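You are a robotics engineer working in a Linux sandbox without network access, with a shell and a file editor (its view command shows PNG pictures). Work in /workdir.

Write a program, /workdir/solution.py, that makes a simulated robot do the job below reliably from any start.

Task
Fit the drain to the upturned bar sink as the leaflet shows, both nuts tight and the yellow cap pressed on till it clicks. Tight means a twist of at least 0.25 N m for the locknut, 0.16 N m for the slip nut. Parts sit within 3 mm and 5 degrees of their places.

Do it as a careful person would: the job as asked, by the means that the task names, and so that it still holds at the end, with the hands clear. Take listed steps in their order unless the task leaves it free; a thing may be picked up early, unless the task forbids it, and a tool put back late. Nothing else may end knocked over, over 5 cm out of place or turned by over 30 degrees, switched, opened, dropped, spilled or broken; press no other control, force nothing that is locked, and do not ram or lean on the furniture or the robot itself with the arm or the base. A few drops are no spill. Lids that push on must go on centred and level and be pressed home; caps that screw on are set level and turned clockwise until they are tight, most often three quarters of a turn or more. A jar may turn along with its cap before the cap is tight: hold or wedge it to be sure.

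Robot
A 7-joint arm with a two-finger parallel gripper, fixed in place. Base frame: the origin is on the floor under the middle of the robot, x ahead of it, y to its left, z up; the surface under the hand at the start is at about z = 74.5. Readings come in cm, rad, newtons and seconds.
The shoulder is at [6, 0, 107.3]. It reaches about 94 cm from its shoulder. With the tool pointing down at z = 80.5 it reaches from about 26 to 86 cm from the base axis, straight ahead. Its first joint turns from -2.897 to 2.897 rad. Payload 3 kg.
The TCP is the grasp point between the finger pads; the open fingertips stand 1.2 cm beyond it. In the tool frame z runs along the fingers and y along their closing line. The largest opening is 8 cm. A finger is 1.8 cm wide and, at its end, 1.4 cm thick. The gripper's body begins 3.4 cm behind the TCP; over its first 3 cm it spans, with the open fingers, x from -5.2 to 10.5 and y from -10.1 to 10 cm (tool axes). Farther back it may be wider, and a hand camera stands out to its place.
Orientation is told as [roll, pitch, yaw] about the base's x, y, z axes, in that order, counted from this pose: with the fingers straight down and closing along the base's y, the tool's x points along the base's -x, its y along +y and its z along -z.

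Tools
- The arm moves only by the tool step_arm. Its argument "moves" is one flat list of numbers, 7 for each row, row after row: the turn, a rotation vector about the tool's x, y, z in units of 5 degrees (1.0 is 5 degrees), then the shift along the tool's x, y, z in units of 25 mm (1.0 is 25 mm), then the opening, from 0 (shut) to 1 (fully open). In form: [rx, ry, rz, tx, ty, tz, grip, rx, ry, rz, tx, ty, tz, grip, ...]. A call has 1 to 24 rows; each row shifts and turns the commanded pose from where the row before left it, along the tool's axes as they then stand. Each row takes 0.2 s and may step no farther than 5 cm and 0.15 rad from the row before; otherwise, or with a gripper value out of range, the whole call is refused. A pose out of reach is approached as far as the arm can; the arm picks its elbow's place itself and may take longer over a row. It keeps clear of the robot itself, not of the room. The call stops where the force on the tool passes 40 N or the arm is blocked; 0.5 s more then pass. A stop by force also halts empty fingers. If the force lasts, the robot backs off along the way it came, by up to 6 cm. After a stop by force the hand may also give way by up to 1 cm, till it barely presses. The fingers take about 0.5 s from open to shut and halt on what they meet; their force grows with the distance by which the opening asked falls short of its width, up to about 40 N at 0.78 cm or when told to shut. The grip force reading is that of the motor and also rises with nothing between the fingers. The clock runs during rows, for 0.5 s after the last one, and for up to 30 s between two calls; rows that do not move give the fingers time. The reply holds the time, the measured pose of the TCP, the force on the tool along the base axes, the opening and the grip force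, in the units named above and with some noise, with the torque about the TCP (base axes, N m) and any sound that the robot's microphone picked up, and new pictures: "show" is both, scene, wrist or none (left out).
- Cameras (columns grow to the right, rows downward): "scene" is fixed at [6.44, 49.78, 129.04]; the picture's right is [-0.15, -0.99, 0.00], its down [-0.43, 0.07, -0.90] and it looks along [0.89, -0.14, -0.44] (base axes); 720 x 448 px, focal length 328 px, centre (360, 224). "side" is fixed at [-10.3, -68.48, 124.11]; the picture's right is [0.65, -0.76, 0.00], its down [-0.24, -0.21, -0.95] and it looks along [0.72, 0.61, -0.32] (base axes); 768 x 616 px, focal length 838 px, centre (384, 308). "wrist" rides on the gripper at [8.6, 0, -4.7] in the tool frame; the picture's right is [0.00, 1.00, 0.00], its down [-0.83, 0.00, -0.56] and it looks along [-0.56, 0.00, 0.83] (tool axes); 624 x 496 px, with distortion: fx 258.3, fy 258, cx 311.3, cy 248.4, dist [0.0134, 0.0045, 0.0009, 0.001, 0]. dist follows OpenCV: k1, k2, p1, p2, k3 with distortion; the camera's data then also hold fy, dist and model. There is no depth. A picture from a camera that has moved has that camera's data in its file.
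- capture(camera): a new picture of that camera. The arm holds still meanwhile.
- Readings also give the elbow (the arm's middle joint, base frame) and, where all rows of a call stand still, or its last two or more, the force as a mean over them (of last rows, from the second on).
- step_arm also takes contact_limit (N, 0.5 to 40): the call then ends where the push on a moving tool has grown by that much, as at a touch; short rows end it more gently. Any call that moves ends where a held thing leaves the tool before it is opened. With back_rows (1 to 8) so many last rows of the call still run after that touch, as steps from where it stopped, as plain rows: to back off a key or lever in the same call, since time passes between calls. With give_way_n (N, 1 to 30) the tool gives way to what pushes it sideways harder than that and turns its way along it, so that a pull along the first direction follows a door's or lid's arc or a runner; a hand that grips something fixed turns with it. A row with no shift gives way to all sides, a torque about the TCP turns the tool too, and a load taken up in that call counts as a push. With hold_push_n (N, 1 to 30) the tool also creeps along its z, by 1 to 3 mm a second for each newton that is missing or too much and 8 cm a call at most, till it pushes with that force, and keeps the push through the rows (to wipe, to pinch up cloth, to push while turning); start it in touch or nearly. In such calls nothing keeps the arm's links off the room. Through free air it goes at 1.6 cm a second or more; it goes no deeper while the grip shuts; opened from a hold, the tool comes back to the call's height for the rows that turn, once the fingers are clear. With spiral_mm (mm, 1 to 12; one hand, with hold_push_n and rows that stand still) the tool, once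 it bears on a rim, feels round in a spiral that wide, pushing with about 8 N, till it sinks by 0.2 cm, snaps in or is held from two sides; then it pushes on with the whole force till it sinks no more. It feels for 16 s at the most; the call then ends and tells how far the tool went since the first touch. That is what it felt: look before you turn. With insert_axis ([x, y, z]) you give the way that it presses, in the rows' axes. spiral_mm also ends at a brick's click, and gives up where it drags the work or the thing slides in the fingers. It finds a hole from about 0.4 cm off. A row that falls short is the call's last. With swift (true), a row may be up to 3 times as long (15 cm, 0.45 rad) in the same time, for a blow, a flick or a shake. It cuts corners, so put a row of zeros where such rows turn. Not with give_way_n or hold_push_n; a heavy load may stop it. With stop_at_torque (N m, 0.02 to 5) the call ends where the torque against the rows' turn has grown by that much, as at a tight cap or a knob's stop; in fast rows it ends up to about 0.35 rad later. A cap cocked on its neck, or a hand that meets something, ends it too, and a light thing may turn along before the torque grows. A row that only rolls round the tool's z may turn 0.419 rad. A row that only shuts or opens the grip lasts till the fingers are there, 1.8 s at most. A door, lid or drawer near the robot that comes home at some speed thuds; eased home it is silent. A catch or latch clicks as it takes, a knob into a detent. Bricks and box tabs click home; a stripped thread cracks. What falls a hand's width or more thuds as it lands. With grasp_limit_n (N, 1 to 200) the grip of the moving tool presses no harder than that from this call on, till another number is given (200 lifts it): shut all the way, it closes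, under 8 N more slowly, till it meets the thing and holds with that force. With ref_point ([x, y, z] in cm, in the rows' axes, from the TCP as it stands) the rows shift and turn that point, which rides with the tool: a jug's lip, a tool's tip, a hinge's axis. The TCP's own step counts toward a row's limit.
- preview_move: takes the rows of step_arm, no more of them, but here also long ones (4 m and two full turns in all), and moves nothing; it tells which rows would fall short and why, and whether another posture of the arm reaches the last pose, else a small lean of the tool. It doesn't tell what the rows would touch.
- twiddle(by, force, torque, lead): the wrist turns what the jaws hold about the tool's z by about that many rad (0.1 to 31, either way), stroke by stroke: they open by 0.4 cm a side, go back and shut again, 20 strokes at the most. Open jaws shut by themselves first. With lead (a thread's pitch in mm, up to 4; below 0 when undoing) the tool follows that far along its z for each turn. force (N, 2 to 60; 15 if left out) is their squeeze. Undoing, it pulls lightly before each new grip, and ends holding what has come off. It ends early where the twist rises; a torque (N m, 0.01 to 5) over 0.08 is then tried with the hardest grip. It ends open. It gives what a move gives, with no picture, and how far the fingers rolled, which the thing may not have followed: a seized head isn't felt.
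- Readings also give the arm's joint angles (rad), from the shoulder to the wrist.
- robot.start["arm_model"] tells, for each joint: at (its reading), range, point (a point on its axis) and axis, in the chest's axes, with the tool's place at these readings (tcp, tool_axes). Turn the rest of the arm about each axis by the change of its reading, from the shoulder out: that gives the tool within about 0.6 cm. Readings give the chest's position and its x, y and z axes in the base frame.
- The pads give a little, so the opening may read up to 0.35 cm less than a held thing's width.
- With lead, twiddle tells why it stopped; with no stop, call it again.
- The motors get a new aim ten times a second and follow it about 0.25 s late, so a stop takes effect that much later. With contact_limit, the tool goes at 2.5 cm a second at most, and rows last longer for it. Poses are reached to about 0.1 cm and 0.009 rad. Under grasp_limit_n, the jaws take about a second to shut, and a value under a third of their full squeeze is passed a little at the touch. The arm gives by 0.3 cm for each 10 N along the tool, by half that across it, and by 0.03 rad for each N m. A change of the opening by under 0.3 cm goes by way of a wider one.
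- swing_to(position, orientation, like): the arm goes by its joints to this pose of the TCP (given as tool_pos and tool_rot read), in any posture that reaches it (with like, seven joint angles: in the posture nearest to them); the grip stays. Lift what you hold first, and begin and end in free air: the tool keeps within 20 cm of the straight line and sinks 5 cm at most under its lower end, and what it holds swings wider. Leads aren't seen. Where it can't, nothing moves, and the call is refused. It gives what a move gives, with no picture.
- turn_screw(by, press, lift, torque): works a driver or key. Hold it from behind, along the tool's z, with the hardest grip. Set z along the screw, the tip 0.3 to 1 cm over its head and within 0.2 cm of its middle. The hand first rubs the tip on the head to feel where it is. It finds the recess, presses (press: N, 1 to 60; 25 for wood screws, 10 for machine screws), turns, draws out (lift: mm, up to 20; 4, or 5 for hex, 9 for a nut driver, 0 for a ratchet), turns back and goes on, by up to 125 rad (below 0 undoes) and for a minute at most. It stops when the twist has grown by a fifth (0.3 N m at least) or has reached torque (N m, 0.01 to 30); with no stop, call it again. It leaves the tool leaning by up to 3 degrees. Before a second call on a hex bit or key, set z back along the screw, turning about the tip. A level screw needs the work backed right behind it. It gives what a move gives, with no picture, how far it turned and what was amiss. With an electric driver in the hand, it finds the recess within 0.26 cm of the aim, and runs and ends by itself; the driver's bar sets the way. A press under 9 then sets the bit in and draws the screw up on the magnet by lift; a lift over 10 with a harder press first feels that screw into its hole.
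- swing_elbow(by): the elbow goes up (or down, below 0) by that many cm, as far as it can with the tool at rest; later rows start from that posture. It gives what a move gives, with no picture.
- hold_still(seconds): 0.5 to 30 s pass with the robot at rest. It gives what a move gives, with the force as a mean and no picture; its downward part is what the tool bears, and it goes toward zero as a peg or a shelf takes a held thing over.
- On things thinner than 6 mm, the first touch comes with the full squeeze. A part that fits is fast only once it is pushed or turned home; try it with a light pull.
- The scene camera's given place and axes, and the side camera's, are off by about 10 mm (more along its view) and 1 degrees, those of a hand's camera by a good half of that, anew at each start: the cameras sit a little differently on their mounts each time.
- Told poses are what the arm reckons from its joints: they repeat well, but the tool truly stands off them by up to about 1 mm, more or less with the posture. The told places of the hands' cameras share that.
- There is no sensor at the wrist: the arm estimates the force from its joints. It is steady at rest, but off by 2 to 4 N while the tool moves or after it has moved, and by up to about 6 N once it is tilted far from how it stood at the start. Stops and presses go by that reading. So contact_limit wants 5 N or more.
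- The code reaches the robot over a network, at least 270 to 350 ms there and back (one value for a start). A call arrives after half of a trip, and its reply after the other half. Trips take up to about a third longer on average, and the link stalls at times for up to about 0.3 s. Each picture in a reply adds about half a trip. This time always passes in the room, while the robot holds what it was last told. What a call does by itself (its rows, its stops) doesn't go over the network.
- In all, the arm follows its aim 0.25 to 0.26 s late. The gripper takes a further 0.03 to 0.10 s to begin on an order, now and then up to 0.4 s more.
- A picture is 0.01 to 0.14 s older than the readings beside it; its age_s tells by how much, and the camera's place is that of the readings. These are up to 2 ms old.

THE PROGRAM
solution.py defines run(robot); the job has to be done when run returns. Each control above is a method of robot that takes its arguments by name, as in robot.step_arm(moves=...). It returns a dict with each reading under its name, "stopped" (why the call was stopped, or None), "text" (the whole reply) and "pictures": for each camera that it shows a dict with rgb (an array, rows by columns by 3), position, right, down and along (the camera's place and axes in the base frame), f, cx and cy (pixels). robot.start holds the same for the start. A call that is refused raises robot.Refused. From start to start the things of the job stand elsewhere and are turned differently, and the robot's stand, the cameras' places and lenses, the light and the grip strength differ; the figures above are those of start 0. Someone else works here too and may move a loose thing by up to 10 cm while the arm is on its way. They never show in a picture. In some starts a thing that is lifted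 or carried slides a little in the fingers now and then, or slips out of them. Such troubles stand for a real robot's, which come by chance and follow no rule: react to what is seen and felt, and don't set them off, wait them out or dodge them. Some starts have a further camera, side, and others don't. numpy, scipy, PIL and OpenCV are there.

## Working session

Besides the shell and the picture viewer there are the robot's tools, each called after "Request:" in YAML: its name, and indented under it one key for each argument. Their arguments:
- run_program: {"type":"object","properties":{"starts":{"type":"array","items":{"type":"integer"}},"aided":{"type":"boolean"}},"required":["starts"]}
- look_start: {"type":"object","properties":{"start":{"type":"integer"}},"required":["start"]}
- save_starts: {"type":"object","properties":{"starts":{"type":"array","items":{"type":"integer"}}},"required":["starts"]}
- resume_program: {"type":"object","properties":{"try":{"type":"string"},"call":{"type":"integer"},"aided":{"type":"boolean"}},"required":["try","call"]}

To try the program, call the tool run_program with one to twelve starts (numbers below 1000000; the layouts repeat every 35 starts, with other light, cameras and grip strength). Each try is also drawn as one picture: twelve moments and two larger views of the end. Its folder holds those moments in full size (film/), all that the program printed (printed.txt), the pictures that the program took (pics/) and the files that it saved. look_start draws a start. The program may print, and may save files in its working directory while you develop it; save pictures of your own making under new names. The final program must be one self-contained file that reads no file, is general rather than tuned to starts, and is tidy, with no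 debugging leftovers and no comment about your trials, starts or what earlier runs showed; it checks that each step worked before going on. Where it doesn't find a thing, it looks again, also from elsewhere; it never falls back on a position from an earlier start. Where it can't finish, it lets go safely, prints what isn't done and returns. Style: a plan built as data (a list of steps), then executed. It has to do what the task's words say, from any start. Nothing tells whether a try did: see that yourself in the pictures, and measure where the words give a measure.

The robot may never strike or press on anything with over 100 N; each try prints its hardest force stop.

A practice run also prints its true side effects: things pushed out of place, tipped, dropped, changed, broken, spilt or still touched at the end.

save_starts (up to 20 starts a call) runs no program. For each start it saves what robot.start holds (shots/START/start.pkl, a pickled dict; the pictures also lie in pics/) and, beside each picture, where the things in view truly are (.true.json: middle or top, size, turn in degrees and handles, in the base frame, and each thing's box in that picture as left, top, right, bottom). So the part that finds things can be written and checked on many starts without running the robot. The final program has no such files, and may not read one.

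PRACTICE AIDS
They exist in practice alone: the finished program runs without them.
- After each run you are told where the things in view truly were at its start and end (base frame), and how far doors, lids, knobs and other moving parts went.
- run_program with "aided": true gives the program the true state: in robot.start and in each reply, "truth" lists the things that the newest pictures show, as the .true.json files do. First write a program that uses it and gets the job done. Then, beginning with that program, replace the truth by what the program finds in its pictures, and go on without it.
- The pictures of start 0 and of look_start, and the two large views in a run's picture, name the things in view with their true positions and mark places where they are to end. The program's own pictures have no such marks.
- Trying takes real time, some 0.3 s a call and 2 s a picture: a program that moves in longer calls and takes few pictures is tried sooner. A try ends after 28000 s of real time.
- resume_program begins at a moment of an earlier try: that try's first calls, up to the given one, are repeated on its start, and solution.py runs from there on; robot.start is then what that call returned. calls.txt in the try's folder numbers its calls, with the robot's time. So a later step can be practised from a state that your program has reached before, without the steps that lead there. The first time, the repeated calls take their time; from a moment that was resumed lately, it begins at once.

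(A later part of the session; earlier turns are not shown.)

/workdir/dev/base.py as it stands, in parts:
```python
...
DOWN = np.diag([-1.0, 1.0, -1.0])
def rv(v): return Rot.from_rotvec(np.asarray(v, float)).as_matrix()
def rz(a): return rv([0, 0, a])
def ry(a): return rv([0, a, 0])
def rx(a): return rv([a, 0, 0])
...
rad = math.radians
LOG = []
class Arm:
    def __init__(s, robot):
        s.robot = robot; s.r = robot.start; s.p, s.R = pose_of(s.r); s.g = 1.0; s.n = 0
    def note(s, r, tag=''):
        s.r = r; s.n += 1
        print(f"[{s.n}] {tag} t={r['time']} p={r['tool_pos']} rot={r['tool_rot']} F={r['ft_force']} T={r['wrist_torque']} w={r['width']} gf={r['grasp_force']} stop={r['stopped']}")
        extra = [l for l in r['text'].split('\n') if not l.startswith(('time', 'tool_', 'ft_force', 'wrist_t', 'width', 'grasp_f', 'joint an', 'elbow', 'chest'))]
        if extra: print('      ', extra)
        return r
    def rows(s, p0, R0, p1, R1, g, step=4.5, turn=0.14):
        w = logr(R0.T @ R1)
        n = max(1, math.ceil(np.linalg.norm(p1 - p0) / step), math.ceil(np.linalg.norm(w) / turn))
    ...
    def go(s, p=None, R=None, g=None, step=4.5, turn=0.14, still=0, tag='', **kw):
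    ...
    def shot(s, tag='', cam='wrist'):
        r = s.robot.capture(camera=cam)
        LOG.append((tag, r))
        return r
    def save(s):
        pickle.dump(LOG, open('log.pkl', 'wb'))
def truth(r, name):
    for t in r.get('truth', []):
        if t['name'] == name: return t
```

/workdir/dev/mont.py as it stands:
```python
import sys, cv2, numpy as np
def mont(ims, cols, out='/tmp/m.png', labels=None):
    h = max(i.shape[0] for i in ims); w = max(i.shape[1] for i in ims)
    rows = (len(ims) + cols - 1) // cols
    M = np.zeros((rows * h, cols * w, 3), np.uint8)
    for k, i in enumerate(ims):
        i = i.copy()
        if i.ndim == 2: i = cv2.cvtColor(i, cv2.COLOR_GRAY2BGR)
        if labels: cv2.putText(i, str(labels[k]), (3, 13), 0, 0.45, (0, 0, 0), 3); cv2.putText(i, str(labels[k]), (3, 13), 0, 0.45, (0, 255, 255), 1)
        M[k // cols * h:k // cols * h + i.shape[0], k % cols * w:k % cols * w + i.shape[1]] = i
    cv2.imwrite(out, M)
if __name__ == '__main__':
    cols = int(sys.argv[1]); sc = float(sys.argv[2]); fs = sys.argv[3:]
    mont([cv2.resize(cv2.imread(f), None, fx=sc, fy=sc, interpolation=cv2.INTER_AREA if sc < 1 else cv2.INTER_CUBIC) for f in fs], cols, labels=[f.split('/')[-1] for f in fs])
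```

View /tmp/m.png

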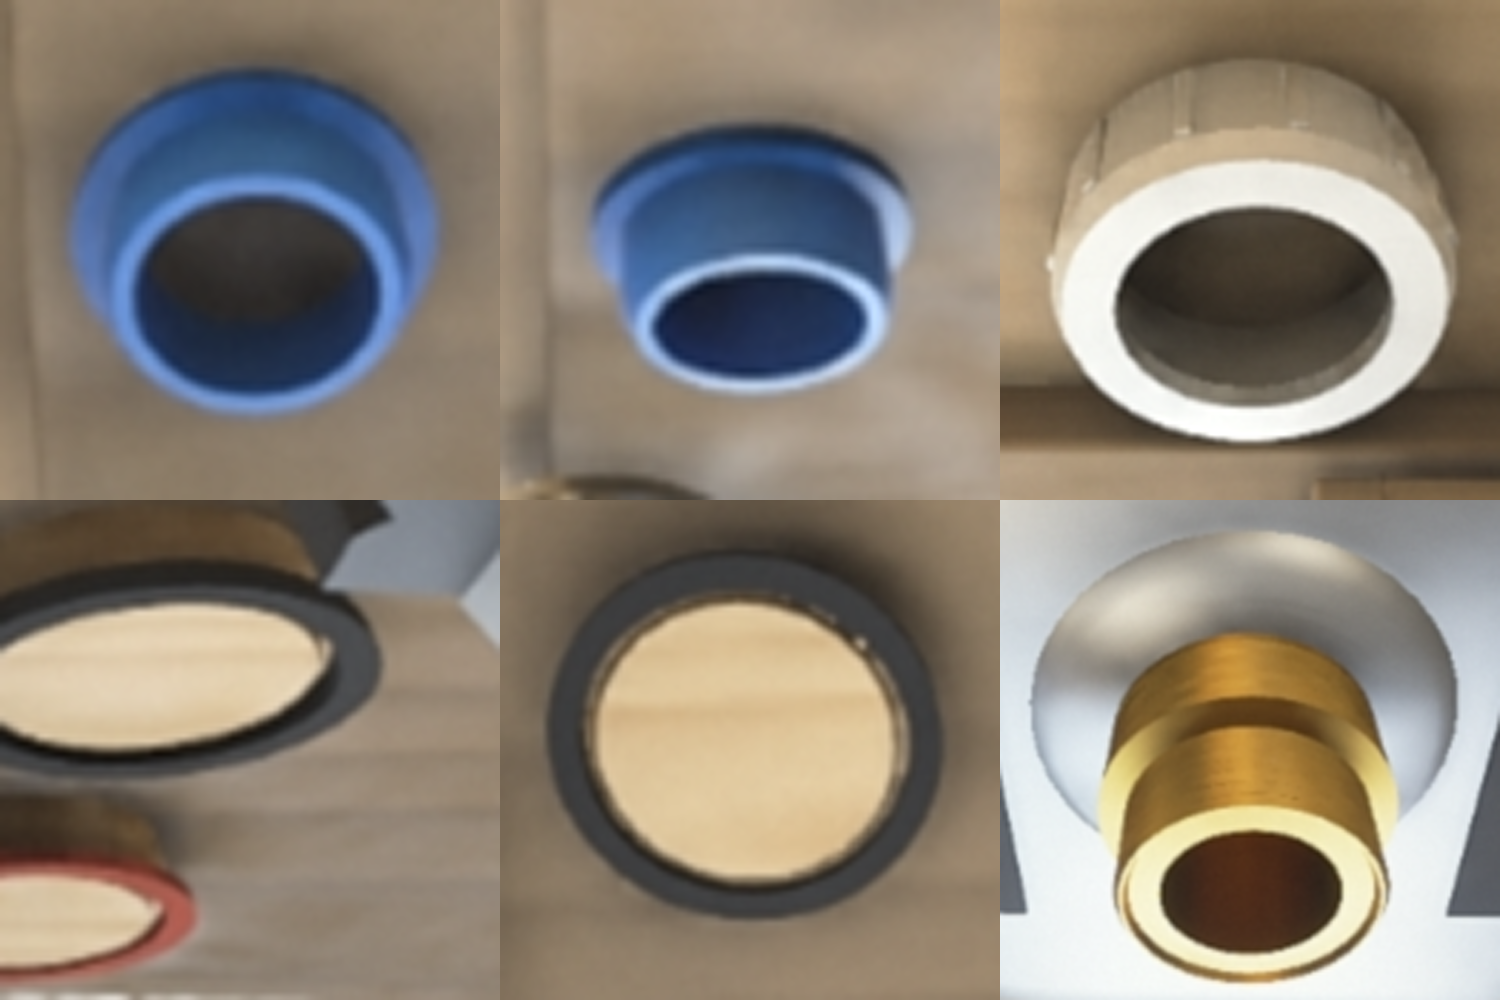

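```bash
cd /workdir; python3 - <<'EOF'
s=open('dev/base.py').read()
s=s.replace("LOG = []","LOG = []\nOUT = open('out.txt', 'w', buffering=1)\ndef say(*a): print(*a, file=OUT)")
s=s.replace("print(f\"[","say(f\"[").replace("print('      ', extra)","say('      ', extra)").replace("'chest'))]","'chest', 'joints allow'))]")
s+='''
def tt(a, name):
    t = truth(a.shot(name), name)
    say('   TRUTH', name, t and (t['centre'], t['yaw'], t['tilt'], t['foot_top_z']))
    return t
def fix(a, n=2):
    for i in range(n): a.go(tag='fix')
'''
open('dev/base.py','w').write(s)
EOF
cat > dev/e2.py <<'EOF'
def run(robot):
    a = Arm(robot)
    D = np.array([67., -7.])
    for name, xy in (('rubber gasket', [59.5, 12]), ('friction ring', [69, 12])):
        a.go([*xy, 95], DOWN, g=0.95)
        a.go([*xy, 80]); a.go([*xy, 77.3], step=1); fix(a, 1)
        a.go(g=0, grasp_limit_n=3, still=6, tag='grip'); tt(a, name)
        a.go([*xy, 80], step=1); tt(a, name)
        a.go([*xy, 95]); a.go([*D, 95]); a.go([*D, 91.5], step=1); fix(a, 1); tt(a, name)
        a.go([*D, 87.6], contact_limit=5, tag='down'); tt(a, name)
        a.go(g=0.9, still=3); tt(a, name)
        a.go([*D, 95]); tt(a, name)
    name = 'locknut'; xy = [46.9, 5.1]
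    R = rz(rad(-107 + 90)) @ DOWN
    a.go([*xy, 95], R, g=1); a.go([*xy, 80]); a.go([*xy, 75.85], step=1); fix(a, 1); tt(a, name)
    a.go(g=0, grasp_limit_n=20, still=6, tag='grip'); tt(a, name)
    a.go([*xy, 95]); a.go([*D, 95]); a.go([*D, 92], step=1); fix(a, 1); tt(a, name)
    a.go([*D, 87.6], contact_limit=6, tag='down'); tt(a, name)
    for k in range(3):
        a.note(robot.twiddle(by=6.28, force=15, torque=0.3, lead=2.0), 'twiddle'); tt(a, name)
    a.shot('side', 'side')
    a.save()
EOF
cat dev/base.py dev/e2.py > solution.py
```

```text
(no output)
```

Request:
run_program:
  starts: [0]
  aided: true

```text
start 0: the program ran to its end; ended at 166 s after 59 calls; force stops 4, the hardest at 40 N; side effects: none; picture: runs/004_start0/film.png
truly, at the start (base frame, cm): rubber gasket middle [59.5, 12.0, 76.6], turned -90.0 degrees; friction ring middle [69.0, 12.0, 76.6], turned -90.0 degrees; flanged washer middle [67.6, -35.8, 76.3], turned 136.0 degrees; tailpiece middle [75.2, -37.3, 79.9], turned 100.0 degrees; locknut middle [46.9, 5.1, 75.0], turned -107.0 degrees; slip nut middle [50.3, -21.1, 75.4], turned -10.0 degrees; test cap middle [59.3, -37.2, 76.5], turned 70.0 degrees
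truly, at the end (base frame, cm): rubber gasket middle [59.5, 12.2, 76.6], turned -90.0 degrees; friction ring middle [69.0, 12.2, 76.6], turned -90.0 degrees; flanged washer middle [67.6, -35.6, 76.3], turned 137.0 degrees; tailpiece middle [75.2, -37.1, 79.9], turned 100.0 degrees; locknut middle [67.1, -6.9, 87.8], turned -107.0 degrees; slip nut middle [50.3, -21.1, 75.4], turned -10.0 degrees; test cap middle [59.3, -37.0, 76.5], turned 70.0 degrees; bar sink middle [67.1, -6.9, 82.9], turned -90.0 degrees; sink jig board middle [67.0, -6.8, 75.7], turned -90.0 degrees; drain leaflet middle [93.4, 26.0, 87.8], turned -92.0 degrees
```

```bash
cd /workdir; cat $(ls -d runs/* | tail -1)/out.txt | cut -c1-400 | grep -v '\]  t=' | grep -v 'mean force'
```

```text
       ['stops so far: 1, the hardest at 40 N', 'stopped in row 4: the force on the tool passed its limit at 40 N (the readings are from after the stop); the commanded pose is now the measured one']
       ['stops so far: 2, the hardest at 40 N', 'stopped in row 3: the force on the tool passed its limit at 40 N (the readings are from after the stop); the commanded pose is now the measured one']
[4] fix t=6.9 p=[59.5, 12.36, 79.4] rot=[-0.016, 0.002, -0.004] F=[-0.3, 1.3, 2.1] T=[-0.19, 0.01, -0.14] w=7.6 gf=0.0 stop=None
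[5] grip t=9.2 p=[59.51, 12.32, 79.41] rot=[-0.021, 0.001, 0.004] F=[-0.9, 0.1, 2.2] T=[-0.18, -0.05, -0.11] w=4.88 gf=0.0 stop=None
   TRUTH rubber gasket ([59.5, 12.0, 76.6], -90.0, 0, [76.5, 76.8])
       ['stops so far: 2, the hardest at 40 N']
   TRUTH rubber gasket ([59.5, 12.0, 76.6], -90.0, 0, [76.5, 76.8])
       ['stops so far: 2, the hardest at 40 N']
       ['stops so far: 2, the hardest at 40 N']
       ['stops so far: 2, the hardest at 40 N']
[10] fix t=18.0 p=[67.07, -6.94, 91.5] rot=[-0.023, 0.0, -0.002] F=[-2.5, 1.9, 1.9] T=[-0.24, -0.44, -0.13] w=0.0 gf=29.4 stop=None
       ['stops so far: 2, the hardest at 40 N']
   TRUTH rubber gasket ([59.5, 12.0, 76.6], -90.0, 0, [76.5, 76.8])
[11] down t=19.9 p=[67.05, -6.99, 91.22] rot=[-0.023, 0.0, -0.002] F=[-1.9, 0.0, 1.7] T=[-0.1, -0.22, -0.01] w=0.0 gf=28.9 stop=stopped in row 1: the force on the tool changed by as much as was asked; the commanded pose now lies on the row's line, as far along as the tool got
       ['stops so far: 2, the hardest at 40 N', "stopped in row 1: the force on the tool changed by as much as was asked; the commanded pose now lies on the row's line, as far along as the tool got"]
   TRUTH rubber gasket ([59.5, 12.0, 76.6], -90.0, 0, [76.5, 76.8])
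   TRUTH rubber gasket ([59.5, 12.2, 76.6], -90.0, 0, [76.5, 76.8])
       ['stops so far: 2, the hardest at 40 N']
   TRUTH rubber gasket ([59.5, 12.2, 76.6], -90.0, 0, [76.5, 76.8])
       ['stops so far: 2, the hardest at 40 N']
       ['stops so far: 3, the hardest at 40 N', 'stopped in row 4: the force on the tool passed its limit at 40 N (the readings are from after the stop); the commanded pose is now the measured one']
       ['stops so far: 4, the hardest at 40 N', 'stopped in row 3: the force on the tool passed its limit at 40 N (the readings are from after the stop); the commanded pose is now the measured one']
[17] fix t=30.9 p=[69.24, 12.42, 81.35] rot=[-0.012, -0.003, 0.002] F=[-2.2, 1.2, 0.9] T=[-0.28, -0.13, -0.08] w=7.58 gf=0.1 stop=None
[18] grip t=33.1 p=[69.24, 12.43, 81.29] rot=[-0.014, -0.004, 0.002] F=[-2.2, 1.4, 1.9] T=[-0.29, -0.06, -0.02] w=4.93 gf=0.0 stop=None
   TRUTH friction ring ([69.0, 12.2, 76.6], -90.0, 0, [76.5, 76.7])
       ['stops so far: 4, the hardest at 40 N']
   TRUTH friction ring ([69.0, 12.2, 76.6], -90.0, 0, [76.5, 76.7])
       ['stops so far: 4, the hardest at 40 N']
       ['stops so far: 4, the hardest at 40 N']
       ['stops so far: 4, the hardest at 40 N']
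[23] fix t=42.1 p=[66.99, -7.03, 91.49] rot=[-0.011, 0.004, 0.001] F=[-2.2, -0.6, 0.6] T=[-0.01, -0.15, 0.07] w=0.0 gf=0.0 stop=None
       ['stops so far: 4, the hardest at 40 N']
   TRUTH friction ring ([69.0, 12.2, 76.6], -90.0, 0, [76.5, 76.7])
[24] down t=44.1 p=[67.02, -7.01, 91.19] rot=[-0.011, 0.004, 0.001] F=[-1.6, 1.3, 3.1] T=[-0.2, -0.05, 0.09] w=0.0 gf=0.1 stop=stopped in row 1: the force on the tool changed by as much as was asked; the commanded pose now lies on the row's line, as far along as the tool got
       ['stops so far: 4, the hardest at 40 N', "stopped in row 1: the force on the tool changed by as much as was asked; the commanded pose now lies on the row's line, as far along as the tool got"]
   TRUTH friction ring ([69.0, 12.2, 76.6], -90.0, 0, [76.5, 76.7])
   TRUTH friction ring ([69.0, 12.2, 76.6], -90.0, 0, [76.5, 76.7])
       ['stops so far: 4, the hardest at 40 N']
   TRUTH friction ring ([69.0, 12.2, 76.6], -90.0, 0, [76.5, 76.7])
       ['stops so far: 4, the hardest at 40 N']
       ['stops so far: 4, the hardest at 40 N']
       ['stops so far: 4, the hardest at 40 N']
[30] fix t=60.8 p=[46.86, 5.12, 75.83] rot=[0.005, 0.005, -0.292] F=[-1.3, 1.0, 2.3] T=[-0.15, -0.17, 0.02] w=7.98 gf=0.0 stop=None
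       ['stops so far: 4, the hardest at 40 N']
   TRUTH locknut ([46.9, 5.1, 75.0], -107.0, 0, [74.5, 75.5])
[31] grip t=63.7 p=[46.96, 5.07, 75.83] rot=[-0.002, -0.005, -0.299] F=[-1.9, 0.6, 0.2] T=[-0.13, -0.36, -0.04] w=5.66 gf=20.3 stop=None
   TRUTH locknut ([46.9, 5.1, 75.0], -107.0, 0, [74.5, 75.5])
       ['stops so far: 4, the hardest at 40 N']
       ['stops so far: 4, the hardest at 40 N']
       ['stops so far: 4, the hardest at 40 N']
[35] fix t=71.0 p=[67.03, -7.0, 91.92] rot=[0.002, -0.002, -0.299] F=[-2.4, -0.6, 2.2] T=[0.01, -0.16, 0.1] w=5.66 gf=20.3 stop=None
       ['stops so far: 4, the hardest at 40 N']
   TRUTH locknut ([67.0, -7.0, 91.1], -107.0, 0, [90.6, 91.6])
[36] down t=73.8 p=[67.05, -6.94, 89.61] rot=[0.002, -0.002, -0.299] F=[-1.0, 0.3, 1.9] T=[-0.12, -0.11, 0.08] w=5.66 gf=20.4 stop=stopped in row 1: the force on the tool changed by as much as was asked; the commanded pose now lies on the row's line, as far along as the tool got
       ['stops so far: 4, the hardest at 40 N', "stopped in row 1: the force on the tool changed by as much as was asked; the commanded pose now lies on the row's line, as far along as the tool got"]
   TRUTH locknut ([67.0, -6.9, 88.8], -107.0, 0, [88.2, 89.3])
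[37] twiddle t=102.6 p=[67.0, -6.85, 89.42] rot=[-0.007, -0.003, -0.292] F=[-0.7, 0.6, 2.0] T=[-0.15, -0.2, 0.07] w=7.15 gf=0.0 stop=None
   TRUTH locknut ([67.1, -6.9, 88.2], -106.0, 0, [87.7, 88.7])
[38] twiddle t=133.0 p=[66.99, -6.85, 89.32] rot=[-0.012, 0.002, -0.283] F=[-2.9, 1.7, 1.2] T=[-0.23, -0.32, 0.12] w=7.15 gf=0.1 stop=None
   TRUTH locknut ([67.1, -6.9, 88.0], -106.0, 0, [87.5, 88.5])
[39] twiddle t=164.4 p=[67.01, -6.86, 89.18] rot=[-0.012, 0.005, -0.295] F=[-2.3, 0.6, 1.0] T=[0.01, -0.08, -0.05] w=7.15 gf=0.0 stop=None
   TRUTH locknut ([67.1, -6.9, 87.8], -107.0, 0, [87.3, 88.3])
```

```bash
cd /workdir; python3 - <<'EOF'
s=open('dev/base.py').read()
i=s.index("        say(f\"[{s.n}]"); j=s.index("        return r\n    def rows")
s=s[:i]+'''        extra = [l for l in r['text'].split('\\n') if not l.startswith(('time', 'tool_', 'ft_force', 'wrist_t', 'width', 'grasp_f', 'joint an', 'elbow', 'chest', 'joints allow', 'stops so far', 'mean force'))]
        extra = [l.replace('the force on the tool changed by as much as was asked; the commanded pose now lies on the row\\'s line, as far along as the tool got', 'TOUCH') for l in extra]
        if tag or extra: say(f"[{s.n}] {tag} t={r['time']} p={r['tool_pos']} rot={r['tool_rot']} F={r['ft_force']} T={r['wrist_torque']} w={r['width']} gf={r['grasp_force']}", *extra)
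'''+s[j:]
s=s.replace("def note(s, r, tag=''):\n        s.r = r; s.n += 1","def note(s, r, tag=''):\n        s.r = r; s.n += 1").replace("        LOG.append((tag, r))","        LOG.append((tag, r)); s.n += 1")
s=s.replace("a.go(tag='fix')","a.go()")
open('dev/base.py','w').write(s)
EOF
cat > dev/e2.py <<'EOF'
def run(robot):
    a = Arm(robot)
    D = np.array([67., -7.])
    R = rz(rad(-90)) @ DOWN
    for name, xy in (('rubber gasket', [59.5, 12]), ('friction ring', [69, 12])):
        a.go([*xy, 95], R, g=0.95)
        a.go([*xy, 80]); a.go([*xy, 77.3], step=1); fix(a, 1)
        a.go(g=0, grasp_limit_n=3, still=6, tag='grip'); tt(a, name)
        a.go([*xy, 80], step=1, tag='lift'); tt(a, name)
        a.go([*xy, 95]); a.go([*D, 95]); a.go([*D, 91.5], step=1); fix(a, 1); tt(a, name)
        a.go([*D, 87.6], contact_limit=5, tag='down'); tt(a, name)
        a.go(g=0.9, still=3); tt(a, name)
        a.go([*D, 95]); tt(a, name)
    name = 'locknut'; xy = [46.9, 5.1]
    R = rz(rad(-107 + 90)) @ DOWN
    a.go([*xy, 95], R, g=1); a.go([*xy, 80]); a.go([*xy, 75.85], step=1); fix(a, 1); tt(a, name)
    a.go(g=0, grasp_limit_n=20, still=6, tag='grip'); tt(a, name)
    a.go([*xy, 95]); a.go([*D, 95]); a.go([*D, 92], step=1); fix(a, 1); tt(a, name)
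    a.go([*D, 87.6], contact_limit=6, tag='down'); tt(a, name)
    for k in range(7):
        a.note(robot.twiddle(by=6.28, force=15, torque=0.35, lead=2.0), 'twiddle'); tt(a, name)
    a.shot('side', 'side')
    a.save()
EOF
cat dev/base.py dev/e2.py > solution.py; cat > dev/o <<'EOF'
#!/bin/bash
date; d=$(ls -d /workdir/runs/* | tail -1); echo $d; cut -c1-${1:-420} $d/out.txt
EOF
chmod +x dev/o
```

```text
(no output)
```

Request:
run_program:
  starts: [0]
  aided: true

```text
start 0: the program ran to its end; ended at 99 s after 67 calls; force stops 3, the hardest at 51 N; side effects: none; picture: runs/005_start0/film.png
truly, at the start (base frame, cm): rubber gasket middle [59.5, 12.0, 76.6], turned -90.0 degrees; friction ring middle [69.0, 12.0, 76.6], turned -90.0 degrees; flanged washer middle [67.6, -35.8, 76.3], turned 136.0 degrees; tailpiece middle [75.2, -37.3, 79.9], turned 100.0 degrees; locknut middle [46.9, 5.1, 75.0], turned -107.0 degrees; slip nut middle [50.3, -21.1, 75.4], turned -10.0 degrees; test cap middle [59.3, -37.2, 76.5], turned 70.0 degrees
truly, at the end (base frame, cm): rubber gasket middle [59.5, 12.0, 76.8], turned -90.0 degrees; flanged washer middle [67.6, -35.8, 76.3], turned 137.0 degrees; tailpiece middle [75.2, -37.3, 79.9], turned 100.0 degrees; locknut middle [43.3, 12.2, 75.0], turned -110.0 degrees; slip nut middle [50.3, -21.1, 75.4], turned -10.0 degrees; test cap middle [59.3, -37.2, 76.5], turned 70.0 degrees; sink jig board middle [67.0, -7.0, 75.7], turned -90.0 degrees; bar sink middle [69.1, 12.0, 83.9], turned -90.0 degrees; drain leaflet middle [93.4, 26.0, 87.8], turned -92.0 degrees
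```

```bash
/workdir/dev/o
```

```text
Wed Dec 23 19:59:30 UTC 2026
/workdir/runs/005_start0
[5] grip t=9.7 p=[59.48, 12.05, 77.32] rot=[-0.003, 0.002, -1.574] F=[-1.6, -0.3, 1.9] T=[-0.12, -0.04, -0.08] w=5.1 gf=9.9
   TRUTH rubber gasket ([59.5, 12.0, 76.8], -90.0, 0, [76.6, 76.9])
[7] lift t=12.1 p=[59.47, 12.02, 80.04] rot=[0.005, 0.002, -1.568] F=[-1.3, -0.6, 1.1] T=[-0.1, -0.2, 0.0] w=3.41 gf=0.0 stopped in row 3: the held thing left the tool; the commanded pose is now the measured one
   TRUTH rubber gasket ([59.5, 12.0, 76.6], -89.0, 0, [76.5, 76.8])
   TRUTH rubber gasket ([59.5, 12.0, 76.6], -89.0, 0, [76.5, 76.8])
[14] down t=21.0 p=[66.99, -7.01, 91.13] rot=[0.005, 0.0, -1.562] F=[-2.4, -1.0, 3.5] T=[-0.04, -0.31, -0.12] w=0.0 gf=22.0 stopped in row 1: TOUCH
   TRUTH rubber gasket ([59.5, 12.0, 76.6], -89.0, 0, [76.5, 76.8])
   TRUTH rubber gasket ([59.5, 12.0, 76.6], -89.0, 0, [76.5, 76.8])
   TRUTH rubber gasket ([59.5, 12.0, 76.6], -89.0, 0, [76.5, 76.8])
[21]  t=33.8 p=[69.02, 12.19, 92.44] rot=[0.004, 0.004, -1.569] F=[-2.4, -0.7, 1.3] T=[0.01, -0.31, 0.19] w=0.72 gf=0.0 stopped in row 3: the force on the tool passed its limit at 40 N (the readings are from after the stop); the commanded pose is now the measured one
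[22]  t=36.3 p=[69.15, 11.97, 88.39] rot=[-0.023, -0.002, -1.571] F=[-3.6, -0.5, 6.4] T=[-0.2, -0.03, 0.1] w=7.63 gf=0.0 stopped in row 8: the force on the tool passed its limit at 51 N (the readings are from after the stop); the commanded pose is now the measured one
[24] grip t=39.7 p=[69.12, 12.0, 88.48] rot=[-0.021, -0.002, -1.571] F=[-2.6, 0.0, 6.0] T=[-0.12, 0.03, -0.12] w=7.31 gf=2.3
   TRUTH friction ring ([69.0, 12.0, 76.6], -90.0, 0, [76.5, 76.7])
[26] lift t=41.8 p=[69.2, 12.03, 88.53] rot=[-0.031, -0.007, -1.571] F=[-1.4, 0.8, 4.4] T=[-0.25, -0.11, 0.01] w=7.19 gf=8.7 stopped in row 4: the force on the tool passed its limit at 44 N (the readings are from after the stop); the commanded pose is now the measured one
   TRUTH friction ring ([69.0, 12.0, 76.6], -90.0, 0, [76.5, 76.7])
   TRUTH friction ring ([69.0, 12.0, 76.6], -90.0, 0, [76.5, 76.7])
[33] down t=51.2 p=[67.03, -6.98, 87.62] rot=[-0.026, -0.009, -1.569] F=[-0.8, 0.7, 2.7] T=[-0.3, -0.16, -0.06] w=0.0 gf=16.7
   TRUTH friction ring ([69.0, 12.0, 76.6], -90.0, 0, [76.5, 76.7])
   TRUTH friction ring ([69.0, 12.0, 76.6], -90.0, 0, [76.5, 76.7])
   TRUTH friction ring ([69.0, 12.0, 76.6], -90.0, 0, [76.5, 76.7])
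   TRUTH locknut ([43.3, 12.2, 75.0], -110.0, 0, [74.5, 75.5])
[44] grip t=66.3 p=[46.9, 5.1, 75.89] rot=[0.0, 0.005, -0.295] F=[-1.1, 1.0, 1.9] T=[-0.35, -0.26, -0.08] w=3.5 gf=0.1
   TRUTH locknut ([43.3, 12.2, 75.0], -110.0, 0, [74.5, 75.5])
   TRUTH locknut ([43.3, 12.2, 75.0], -110.0, 0, [74.5, 75.5])
[51] down t=76.9 p=[66.98, -7.1, 87.61] rot=[0.0, -0.003, -0.295] F=[-0.6, 1.7, 3.8] T=[-0.38, 0.01, 0.05] w=0.0 gf=23.4
   TRUTH locknut ([43.3, 12.2, 75.0], -110.0, 0, [74.5, 75.5])
[53] twiddle t=79.8 p=[66.99, -7.08, 87.65] rot=[0.0, -0.003, -0.295] F=[-1.2, 0.7, 2.9] T=[-0.27, -0.08, 0.03] w=0.0 gf=23.9 fingers rolled: 0.0 strokes: 0 stopped: the jaws are shut, and hold nothing
   TRUTH locknut ([43.3, 12.2, 75.0], -110.0, 0, [74.5, 75.5])
[55] twiddle t=82.8 p=[66.99, -7.08, 87.65] rot=[0.0, -0.003, -0.295] F=[-1.2, 1.0, 2.9] T=[-0.33, -0.08, -0.01] w=0.0 gf=23.0 fingers rolled: 0.0 strokes: 0 stopped: the jaws are shut, and hold nothing
   TRUTH locknut ([43.3, 12.2, 75.0], -110.0, 0, [74.5, 75.5])
[57] twiddle t=85.9 p=[66.99, -7.08, 87.65] rot=[0.0, -0.003, -0.295] F=[-0.2, 1.7, 2.1] T=[-0.39, 0.01, -0.01] w=0.0 gf=23.6 fingers rolled: 0.0 strokes: 0 stopped: the jaws are shut, and hold nothing
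   TRUTH locknut ([43.3, 12.2, 75.0], -110.0, 0, [74.5, 75.5])
[59] twiddle t=88.8 p=[66.99, -7.08, 87.65] rot=[0.0, -0.003, -0.295] F=[-0.8, 0.5, 1.9] T=[-0.26, -0.08, -0.05] w=0.0 gf=23.2 fingers rolled: 0.0 strokes: 0 stopped: the jaws are shut, and hold nothing
   TRUTH locknut ([43.3, 12.2, 75.0], -110.0, 0, [74.5, 75.5])
[61] twiddle t=91.6 p=[67.0, -7.08, 87.65] rot=[0.0, -0.003, -0.295] F=[-0.9, 0.7, 1.8] T=[-0.29, 0.01, -0.04] w=0.0 gf=23.3 fingers rolled: 0.0 strokes: 0 stopped: the jaws are shut, and hold nothing
   TRUTH locknut ([43.3, 12.2, 75.0], -110.0, 0, [74.5, 75.5])
[63] twiddle t=94.6 p=[67.0, -7.08, 87.65] rot=[0.0, -0.003, -0.295] F=[-1.1, 0.3, 2.4] T=[-0.26, 0.01, -0.04] w=0.0 gf=23.4 fingers rolled: 0.0 strokes: 0 stopped: the jaws are shut, and hold nothing
   TRUTH locknut ([43.3, 12.2, 75.0], -110.0, 0, [74.5, 75.5])
[65] twiddle t=97.5 p=[66.99, -7.08, 87.65] rot=[0.0, -0.003, -0.295] F=[-0.8, 0.1, 1.7] T=[-0.26, 0.06, -0.05] w=0.0 gf=23.6 fingers rolled: 0.0 strokes: 0 stopped: the jaws are shut, and hold nothing
   TRUTH locknut ([43.3, 12.2, 75.0], -110.0, 0, [74.5, 75.5])
```

```bash
cd /workdir/runs/005_start0/pics; ls | grep png | head -8 | tr '\n' ' '; python3 -c "
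import cv2,sys,glob
sys.path.insert(0,'/workdir/dev')
from mont import mont
fs=sorted(glob.glob('*_wrist.png'))[1:3]
def c(f,x,y,w,h): return cv2.resize(cv2.imread(f)[y:y+h,x:x+w],(750,int(750*h/w)),interpolation=cv2.INTER_CUBIC)
mont([c(f,170,250,290,190) for f in fs],2)"
```

```text
000_scene.png 000_side.png 000_wrist.png 007_wrist.png 010_wrist.png 016_wrist.png 018_wrist.png 021_wrist.png 
```

View /tmp/m.png

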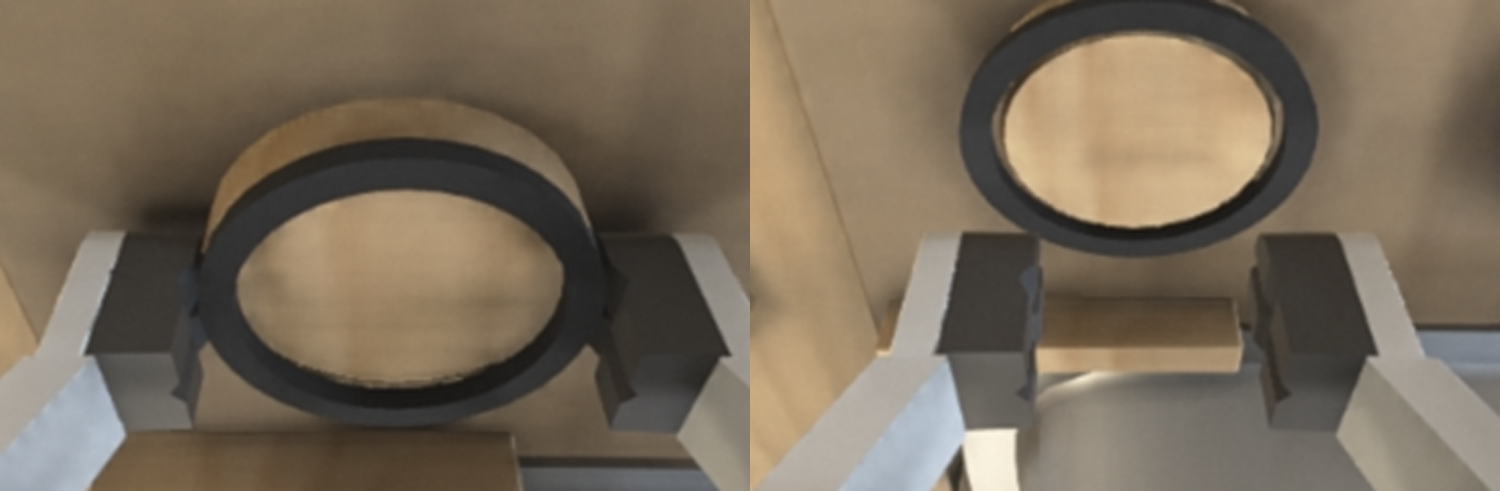

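```bash
cd /workdir; cat > dev/e3.py <<'EOF'
def run(robot):
    a = Arm(robot)
    R = rz(rad(-90)) @ DOWN
    for name, xy in (('rubber gasket', [59.5, 12]), ('friction ring', [69, 12])):
        a.go([*xy, 95], R, g=0.85)
        a.go([*xy, 80]); 
        for w in (5.8, 5.7, 5.6, 5.5, 5.35):
            a.go([*xy, 77.3], step=1); fix(a, 1)
            a.go(g=w / 8, still=4, tag=f'grip {w}'); t = tt(a, name)
            a.go([*xy, 79.5], step=0.5, tag='lift'); t = tt(a, name)
            if t['centre'][2] > 77.5:
                a.go([*xy, 77.35], step=0.5); fix(a, 1)
            a.go(g=0.85, still=3)
        a.go([*xy, 95])
    a.save()
EOF
cat dev/base.py dev/e3.py > solution.py
```

```text
(no output)
```

Request:
run_program:
  starts: [0]
  aided: true

```text
start 0: the program ran to its end; ended at 118 s after 88 calls; force stops 0; side effects: none; picture: runs/006_start0/film.png
truly, at the start (base frame, cm): rubber gasket middle [59.5, 12.0, 76.6], turned -90.0 degrees; friction ring middle [69.0, 12.0, 76.6], turned -90.0 degrees; flanged washer middle [67.6, -35.8, 76.3], turned 136.0 degrees; tailpiece middle [75.2, -37.3, 79.9], turned 100.0 degrees; locknut middle [46.9, 5.1, 75.0], turned -107.0 degrees; slip nut middle [50.3, -21.1, 75.4], turned -10.0 degrees; test cap middle [59.3, -37.2, 76.5], turned 70.0 degrees
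truly, at the end (base frame, cm): rubber gasket middle [59.5, 12.0, 76.6], turned -79.0 degrees; friction ring middle [69.0, 12.0, 76.6], turned -90.0 degrees; flanged washer middle [67.6, -35.8, 76.3], turned 137.0 degrees; tailpiece middle [75.2, -37.3, 79.9], turned 100.0 degrees; locknut middle [46.9, 5.1, 75.0], turned -107.0 degrees; slip nut middle [50.3, -21.1, 75.4], turned -10.0 degrees; test cap middle [59.3, -37.2, 76.5], turned 70.0 degrees; bar sink middle [67.0, -7.0, 82.9], turned -90.0 degrees; sink jig board middle [67.0, -7.0, 75.7], turned -90.0 degrees; drain leaflet middle [93.4, 26.0, 87.8], turned -92.0 degrees
```

```bash
/workdir/dev/o | sed -e 's/rot=.*w=/w=/'; cd $(ls -d /workdir/runs/* | tail -1)/pics; python3 -c "
import cv2,sys,glob
sys.path.insert(0,'/workdir/dev')
from mont import mont
fs=sorted(glob.glob('*_wrist.png'))[2::2]
def c(f,x,y,w,h): return cv2.resize(cv2.imread(f)[y:y+h,x:x+w],(380,int(380*h/w)),interpolation=cv2.INTER_CUBIC)
mont([c(f,210,260,210,170) for f in fs],5)"
```

```text
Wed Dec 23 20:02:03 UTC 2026
/workdir/runs/006_start0
[5] grip 5.8 t=9.3 p=[59.51, 11.99, 77.32] w=5.82 gf=1.2
   TRUTH rubber gasket ([59.5, 12.0, 76.7], -90.0, 0, [76.5, 76.9])
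[7] lift t=11.7 p=[59.49, 11.95, 79.45] w=5.82 gf=1.1
   TRUTH rubber gasket ([59.5, 11.9, 78.8], -90.0, 0, [78.7, 79.0])
[14] grip 5.7 t=21.0 p=[59.5, 11.96, 77.39] w=5.69 gf=0.9
   TRUTH rubber gasket ([59.6, 12.0, 76.6], -87.0, 0, [76.5, 76.8])
[16] lift t=22.9 p=[59.51, 11.96, 77.79] w=5.69 gf=0.8 stopped in row 3: the held thing left the tool; the commanded pose is now the measured one
   TRUTH rubber gasket ([59.6, 12.1, 76.7], -81.0, 0, [76.5, 76.8])
[21] grip 5.6 t=29.2 p=[59.5, 11.94, 77.36] w=5.63 gf=2.0
   TRUTH rubber gasket ([59.5, 12.0, 76.7], -80.0, 0, [76.5, 76.8])
[23] lift t=31.7 p=[59.47, 12.02, 79.5] w=5.58 gf=0.0
   TRUTH rubber gasket ([59.5, 12.1, 76.6], -78.0, 0, [76.5, 76.8])
[28] grip 5.5 t=38.4 p=[59.51, 12.01, 77.27] w=5.53 gf=1.8
   TRUTH rubber gasket ([59.6, 12.1, 76.7], -79.0, 0, [76.5, 76.8])
[30] lift t=40.7 p=[59.44, 12.01, 79.5] w=5.5 gf=1.3
   TRUTH rubber gasket ([59.5, 12.1, 76.6], -79.0, 0, [76.5, 76.8])
[35] grip 5.35 t=48.2 p=[59.44, 12.02, 77.35] w=5.15 gf=0.5
   TRUTH rubber gasket ([59.5, 12.0, 76.6], -79.0, 0, [76.5, 76.8])
[37] lift t=50.6 p=[59.46, 12.0, 79.52] w=5.32 gf=0.0
   TRUTH rubber gasket ([59.5, 12.0, 76.6], -79.0, 0, [76.5, 76.8])
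[45] grip 5.8 t=62.2 p=[69.01, 12.01, 77.24] w=5.82 gf=0.5
   TRUTH friction ring ([69.0, 12.0, 76.8], -90.0, 4, [76.5, 77.1])
[47] lift t=64.6 p=[68.99, 11.93, 79.47] w=5.82 gf=0.3
   TRUTH friction ring ([69.0, 11.9, 79.0], -90.0, 4, [78.7, 79.4])
[54] grip 5.7 t=73.9 p=[68.99, 11.98, 77.36] w=5.8 gf=5.3
   TRUTH friction ring ([69.0, 11.9, 76.7], -90.0, 1, [76.6, 76.8])
[56] lift t=76.4 p=[68.97, 11.98, 79.48] w=5.8 gf=4.8
   TRUTH friction ring ([69.0, 11.9, 78.8], -90.0, 0, [78.7, 78.9])
[63] grip 5.6 t=85.7 p=[69.08, 12.0, 77.32] w=5.79 gf=8.0
   TRUTH friction ring ([69.1, 12.0, 76.6], -90.0, 1, [76.5, 76.8])
[65] lift t=88.1 p=[68.92, 11.97, 79.47] w=5.79 gf=7.5
   TRUTH friction ring ([69.0, 11.9, 78.8], -90.0, 1, [78.6, 78.9])
[72] grip 5.5 t=97.2 p=[68.95, 12.02, 77.34] w=5.77 gf=11.1
   TRUTH friction ring ([69.0, 12.0, 76.6], -90.0, 0, [76.5, 76.7])
[74] lift t=99.6 p=[69.03, 11.99, 79.42] w=5.77 gf=11.5
   TRUTH friction ring ([69.1, 11.9, 78.7], -90.0, 0, [78.6, 78.8])
[81] grip 5.35 t=108.7 p=[69.08, 12.05, 77.32] w=5.75 gf=19.3
   TRUTH friction ring ([69.1, 12.0, 76.6], -90.0, 1, [76.5, 76.7])
[83] lift t=111.1 p=[68.95, 11.99, 79.5] w=5.75 gf=19.6
   TRUTH friction ring ([69.0, 11.9, 78.8], -90.0, 1, [78.7, 78.9])
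```

View /tmp/m.png

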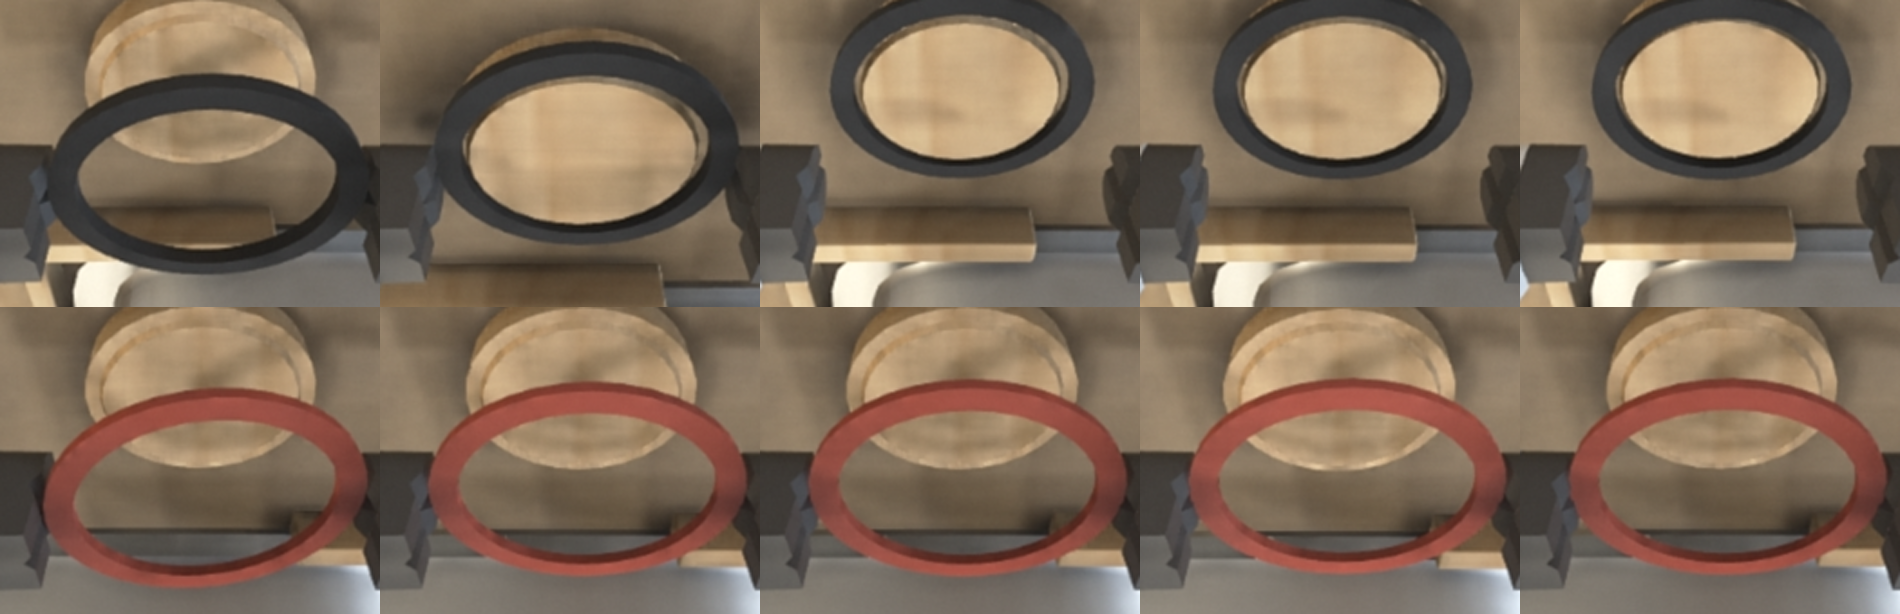

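```bash
cd /workdir; cat > dev/e3.py <<'EOF'
def run(robot):
    a = Arm(robot)
    R = rz(rad(-90)) @ DOWN
    name, xy = 'rubber gasket', [59.5, 12]
    a.go([*xy, 95], R, g=0.8)
    a.go([*xy, 80]); 
    for z in (77.0, 77.3, 77.55):
        for w in (5.86, 5.8, 5.74, 5.68, 5.55):
            a.go([*xy, z], step=1); fix(a, 2)
            r = a.go(g=w / 8, still=4); t0 = truth(a.shot(), name)
            r2 = a.go([*xy, 79.5], step=0.2); t = truth(a.shot(), name)
            say(z, w, r['tool_pos'], r['width'], r['grasp_force'], t0['centre'], t0['yaw'], t0['tilt'], '->', r2['width'], r2['grasp_force'], t['centre'], t['yaw'], t['tilt'])
            if t['centre'][2] > 77.5:
                a.go([*xy, z + 0.1], step=0.5); fix(a, 1)
            a.go(g=0.8, still=3)
    a.save()
EOF
cat dev/base.py dev/e3.py > solution.py
```

```text
(no output)
```

Request:
run_program:
  starts: [0]
  aided: true

```text
start 0: the program ran to its end; ended at 183 s after 126 calls; force stops 0; side effects: none; picture: runs/007_start0/film.png
truly, at the start (base frame, cm): rubber gasket middle [59.5, 12.0, 76.6], turned -90.0 degrees; friction ring middle [69.0, 12.0, 76.6], turned -90.0 degrees; flanged washer middle [67.6, -35.8, 76.3], turned 136.0 degrees; tailpiece middle [75.2, -37.3, 79.9], turned 100.0 degrees; locknut middle [46.9, 5.1, 75.0], turned -107.0 degrees; slip nut middle [50.3, -21.1, 75.4], turned -10.0 degrees; test cap middle [59.3, -37.2, 76.5], turned 70.0 degrees
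truly, at the end (base frame, cm): rubber gasket middle [59.6, 12.0, 76.6], turned -101.0 degrees; friction ring middle [69.0, 12.0, 76.6], turned -90.0 degrees; flanged washer middle [67.6, -35.8, 76.3], turned 136.0 degrees; tailpiece middle [75.2, -37.3, 79.9], turned 100.0 degrees; locknut middle [46.9, 5.1, 75.0], turned -107.0 degrees; slip nut middle [50.3, -21.1, 75.4], turned -10.0 degrees; test cap middle [59.3, -37.2, 76.5], turned 70.0 degrees; sink jig board middle [67.0, -7.0, 75.7], turned -90.0 degrees; bar sink middle [67.0, -7.0, 82.9], turned -90.0 degrees; drain leaflet middle [93.4, 26.0, 87.8], turned -92.0 degrees; legs jig board middle [64.5, -7.0, 41.6], turned -90.0 degrees
```

```bash
/workdir/dev/o | sed -e 's/rot=.*w=/w=/' | cut -c1-170; cd $(ls -d /workdir/runs/* | tail -1)/pics; python3 -c "
import cv2,sys,glob
sys.path.insert(0,'/workdir/dev')
from mont import mont
fs=sorted(glob.glob('*_wrist.png'))[1::2]
def c(f,x,y,w,h): return cv2.resize(cv2.imread(f)[y:y+h,x:x+w],(380,int(380*h/w)),interpolation=cv2.INTER_CUBIC)
mont([c(f,210,285,210,140) for f in fs],5)"
```

```text
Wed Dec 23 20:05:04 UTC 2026
/workdir/runs/007_start0
77.0 5.86 [59.48, 12.02, 77.02] 5.9 0.2 [59.6, 12.0, 76.6] -90.0 0 -> 5.9 0.0 [59.5, 12.0, 76.6] -90.0 0
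77.0 5.8 [59.49, 11.99, 77.02] 5.81 0.6 [59.5, 12.0, 76.8] -90.0 2 -> 5.81 0.7 [59.5, 12.0, 79.3] -89.0 2
[26]  t=38.3 p=[59.45, 12.0, 77.26] w=5.75 gf=1.7 stopped in row 3: the held thing left the tool; the commanded pose is now the measured one
77.0 5.74 [59.45, 12.02, 77.08] 5.79 3.2 [59.5, 12.1, 76.6] -90.0 0 -> 5.75 1.7 [59.5, 12.1, 76.6] -90.0 0
77.0 5.68 [59.51, 12.01, 77.1] 5.71 0.4 [59.6, 12.1, 76.7] -90.0 0 -> 5.69 0.1 [59.5, 12.1, 76.6] -91.0 0
77.0 5.55 [59.58, 11.99, 76.94] 5.53 1.1 [59.6, 12.0, 76.7] -95.0 2 -> 5.51 0.1 [59.5, 11.9, 76.6] -98.0 0
77.3 5.86 [59.58, 12.01, 77.36] 5.92 0.1 [59.6, 11.9, 76.6] -98.0 0 -> 5.92 0.0 [59.6, 11.9, 76.6] -98.0 0
77.3 5.8 [59.53, 11.98, 77.32] 5.81 0.0 [59.6, 11.9, 76.6] -98.0 0 -> 5.81 0.0 [59.6, 11.9, 76.6] -98.0 0
77.3 5.74 [59.42, 12.03, 77.32] 5.75 2.2 [59.5, 11.9, 76.7] -99.0 1 -> 5.71 0.0 [59.5, 11.9, 76.6] -101.0 0
[74]  t=109.3 p=[59.45, 11.99, 77.45] w=5.68 gf=2.2 stopped in row 3: the held thing left the tool; the commanded pose is now the measured one
77.3 5.68 [59.47, 11.99, 77.28] 5.67 1.5 [59.5, 11.9, 76.6] -101.0 0 -> 5.68 2.2 [59.5, 11.9, 76.6] -101.0 0
[82]  t=120.5 p=[59.53, 12.01, 78.62] w=5.56 gf=0.1 stopped in row 9: the held thing left the tool; the commanded pose is now the measured one
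77.3 5.55 [59.52, 12.01, 77.34] 5.66 4.3 [59.6, 11.9, 76.6] -101.0 0 -> 5.56 0.1 [59.6, 11.9, 76.6] -101.0 0
77.55 5.86 [59.48, 12.0, 77.55] 5.86 0.0 [59.6, 11.9, 76.6] -101.0 0 -> 5.86 0.1 [59.6, 11.9, 76.6] -101.0 0
77.55 5.8 [59.51, 12.04, 77.53] 5.76 0.0 [59.6, 11.9, 76.6] -101.0 0 -> 5.76 0.1 [59.6, 11.9, 76.6] -101.0 0
77.55 5.74 [59.55, 11.92, 77.59] 5.76 0.0 [59.6, 11.9, 76.6] -101.0 0 -> 5.76 0.1 [59.6, 11.9, 76.6] -101.0 0
77.55 5.68 [59.46, 11.96, 77.59] 5.69 0.6 [59.5, 11.9, 76.7] -101.0 0 -> 5.71 1.9 [59.5, 12.0, 78.6] -101.0 0
77.55 5.55 [59.52, 11.97, 77.45] 5.53 0.8 [59.6, 11.9, 76.7] -101.0 0 -> 5.51 0.1 [59.6, 12.0, 76.6] -101.0 0
```

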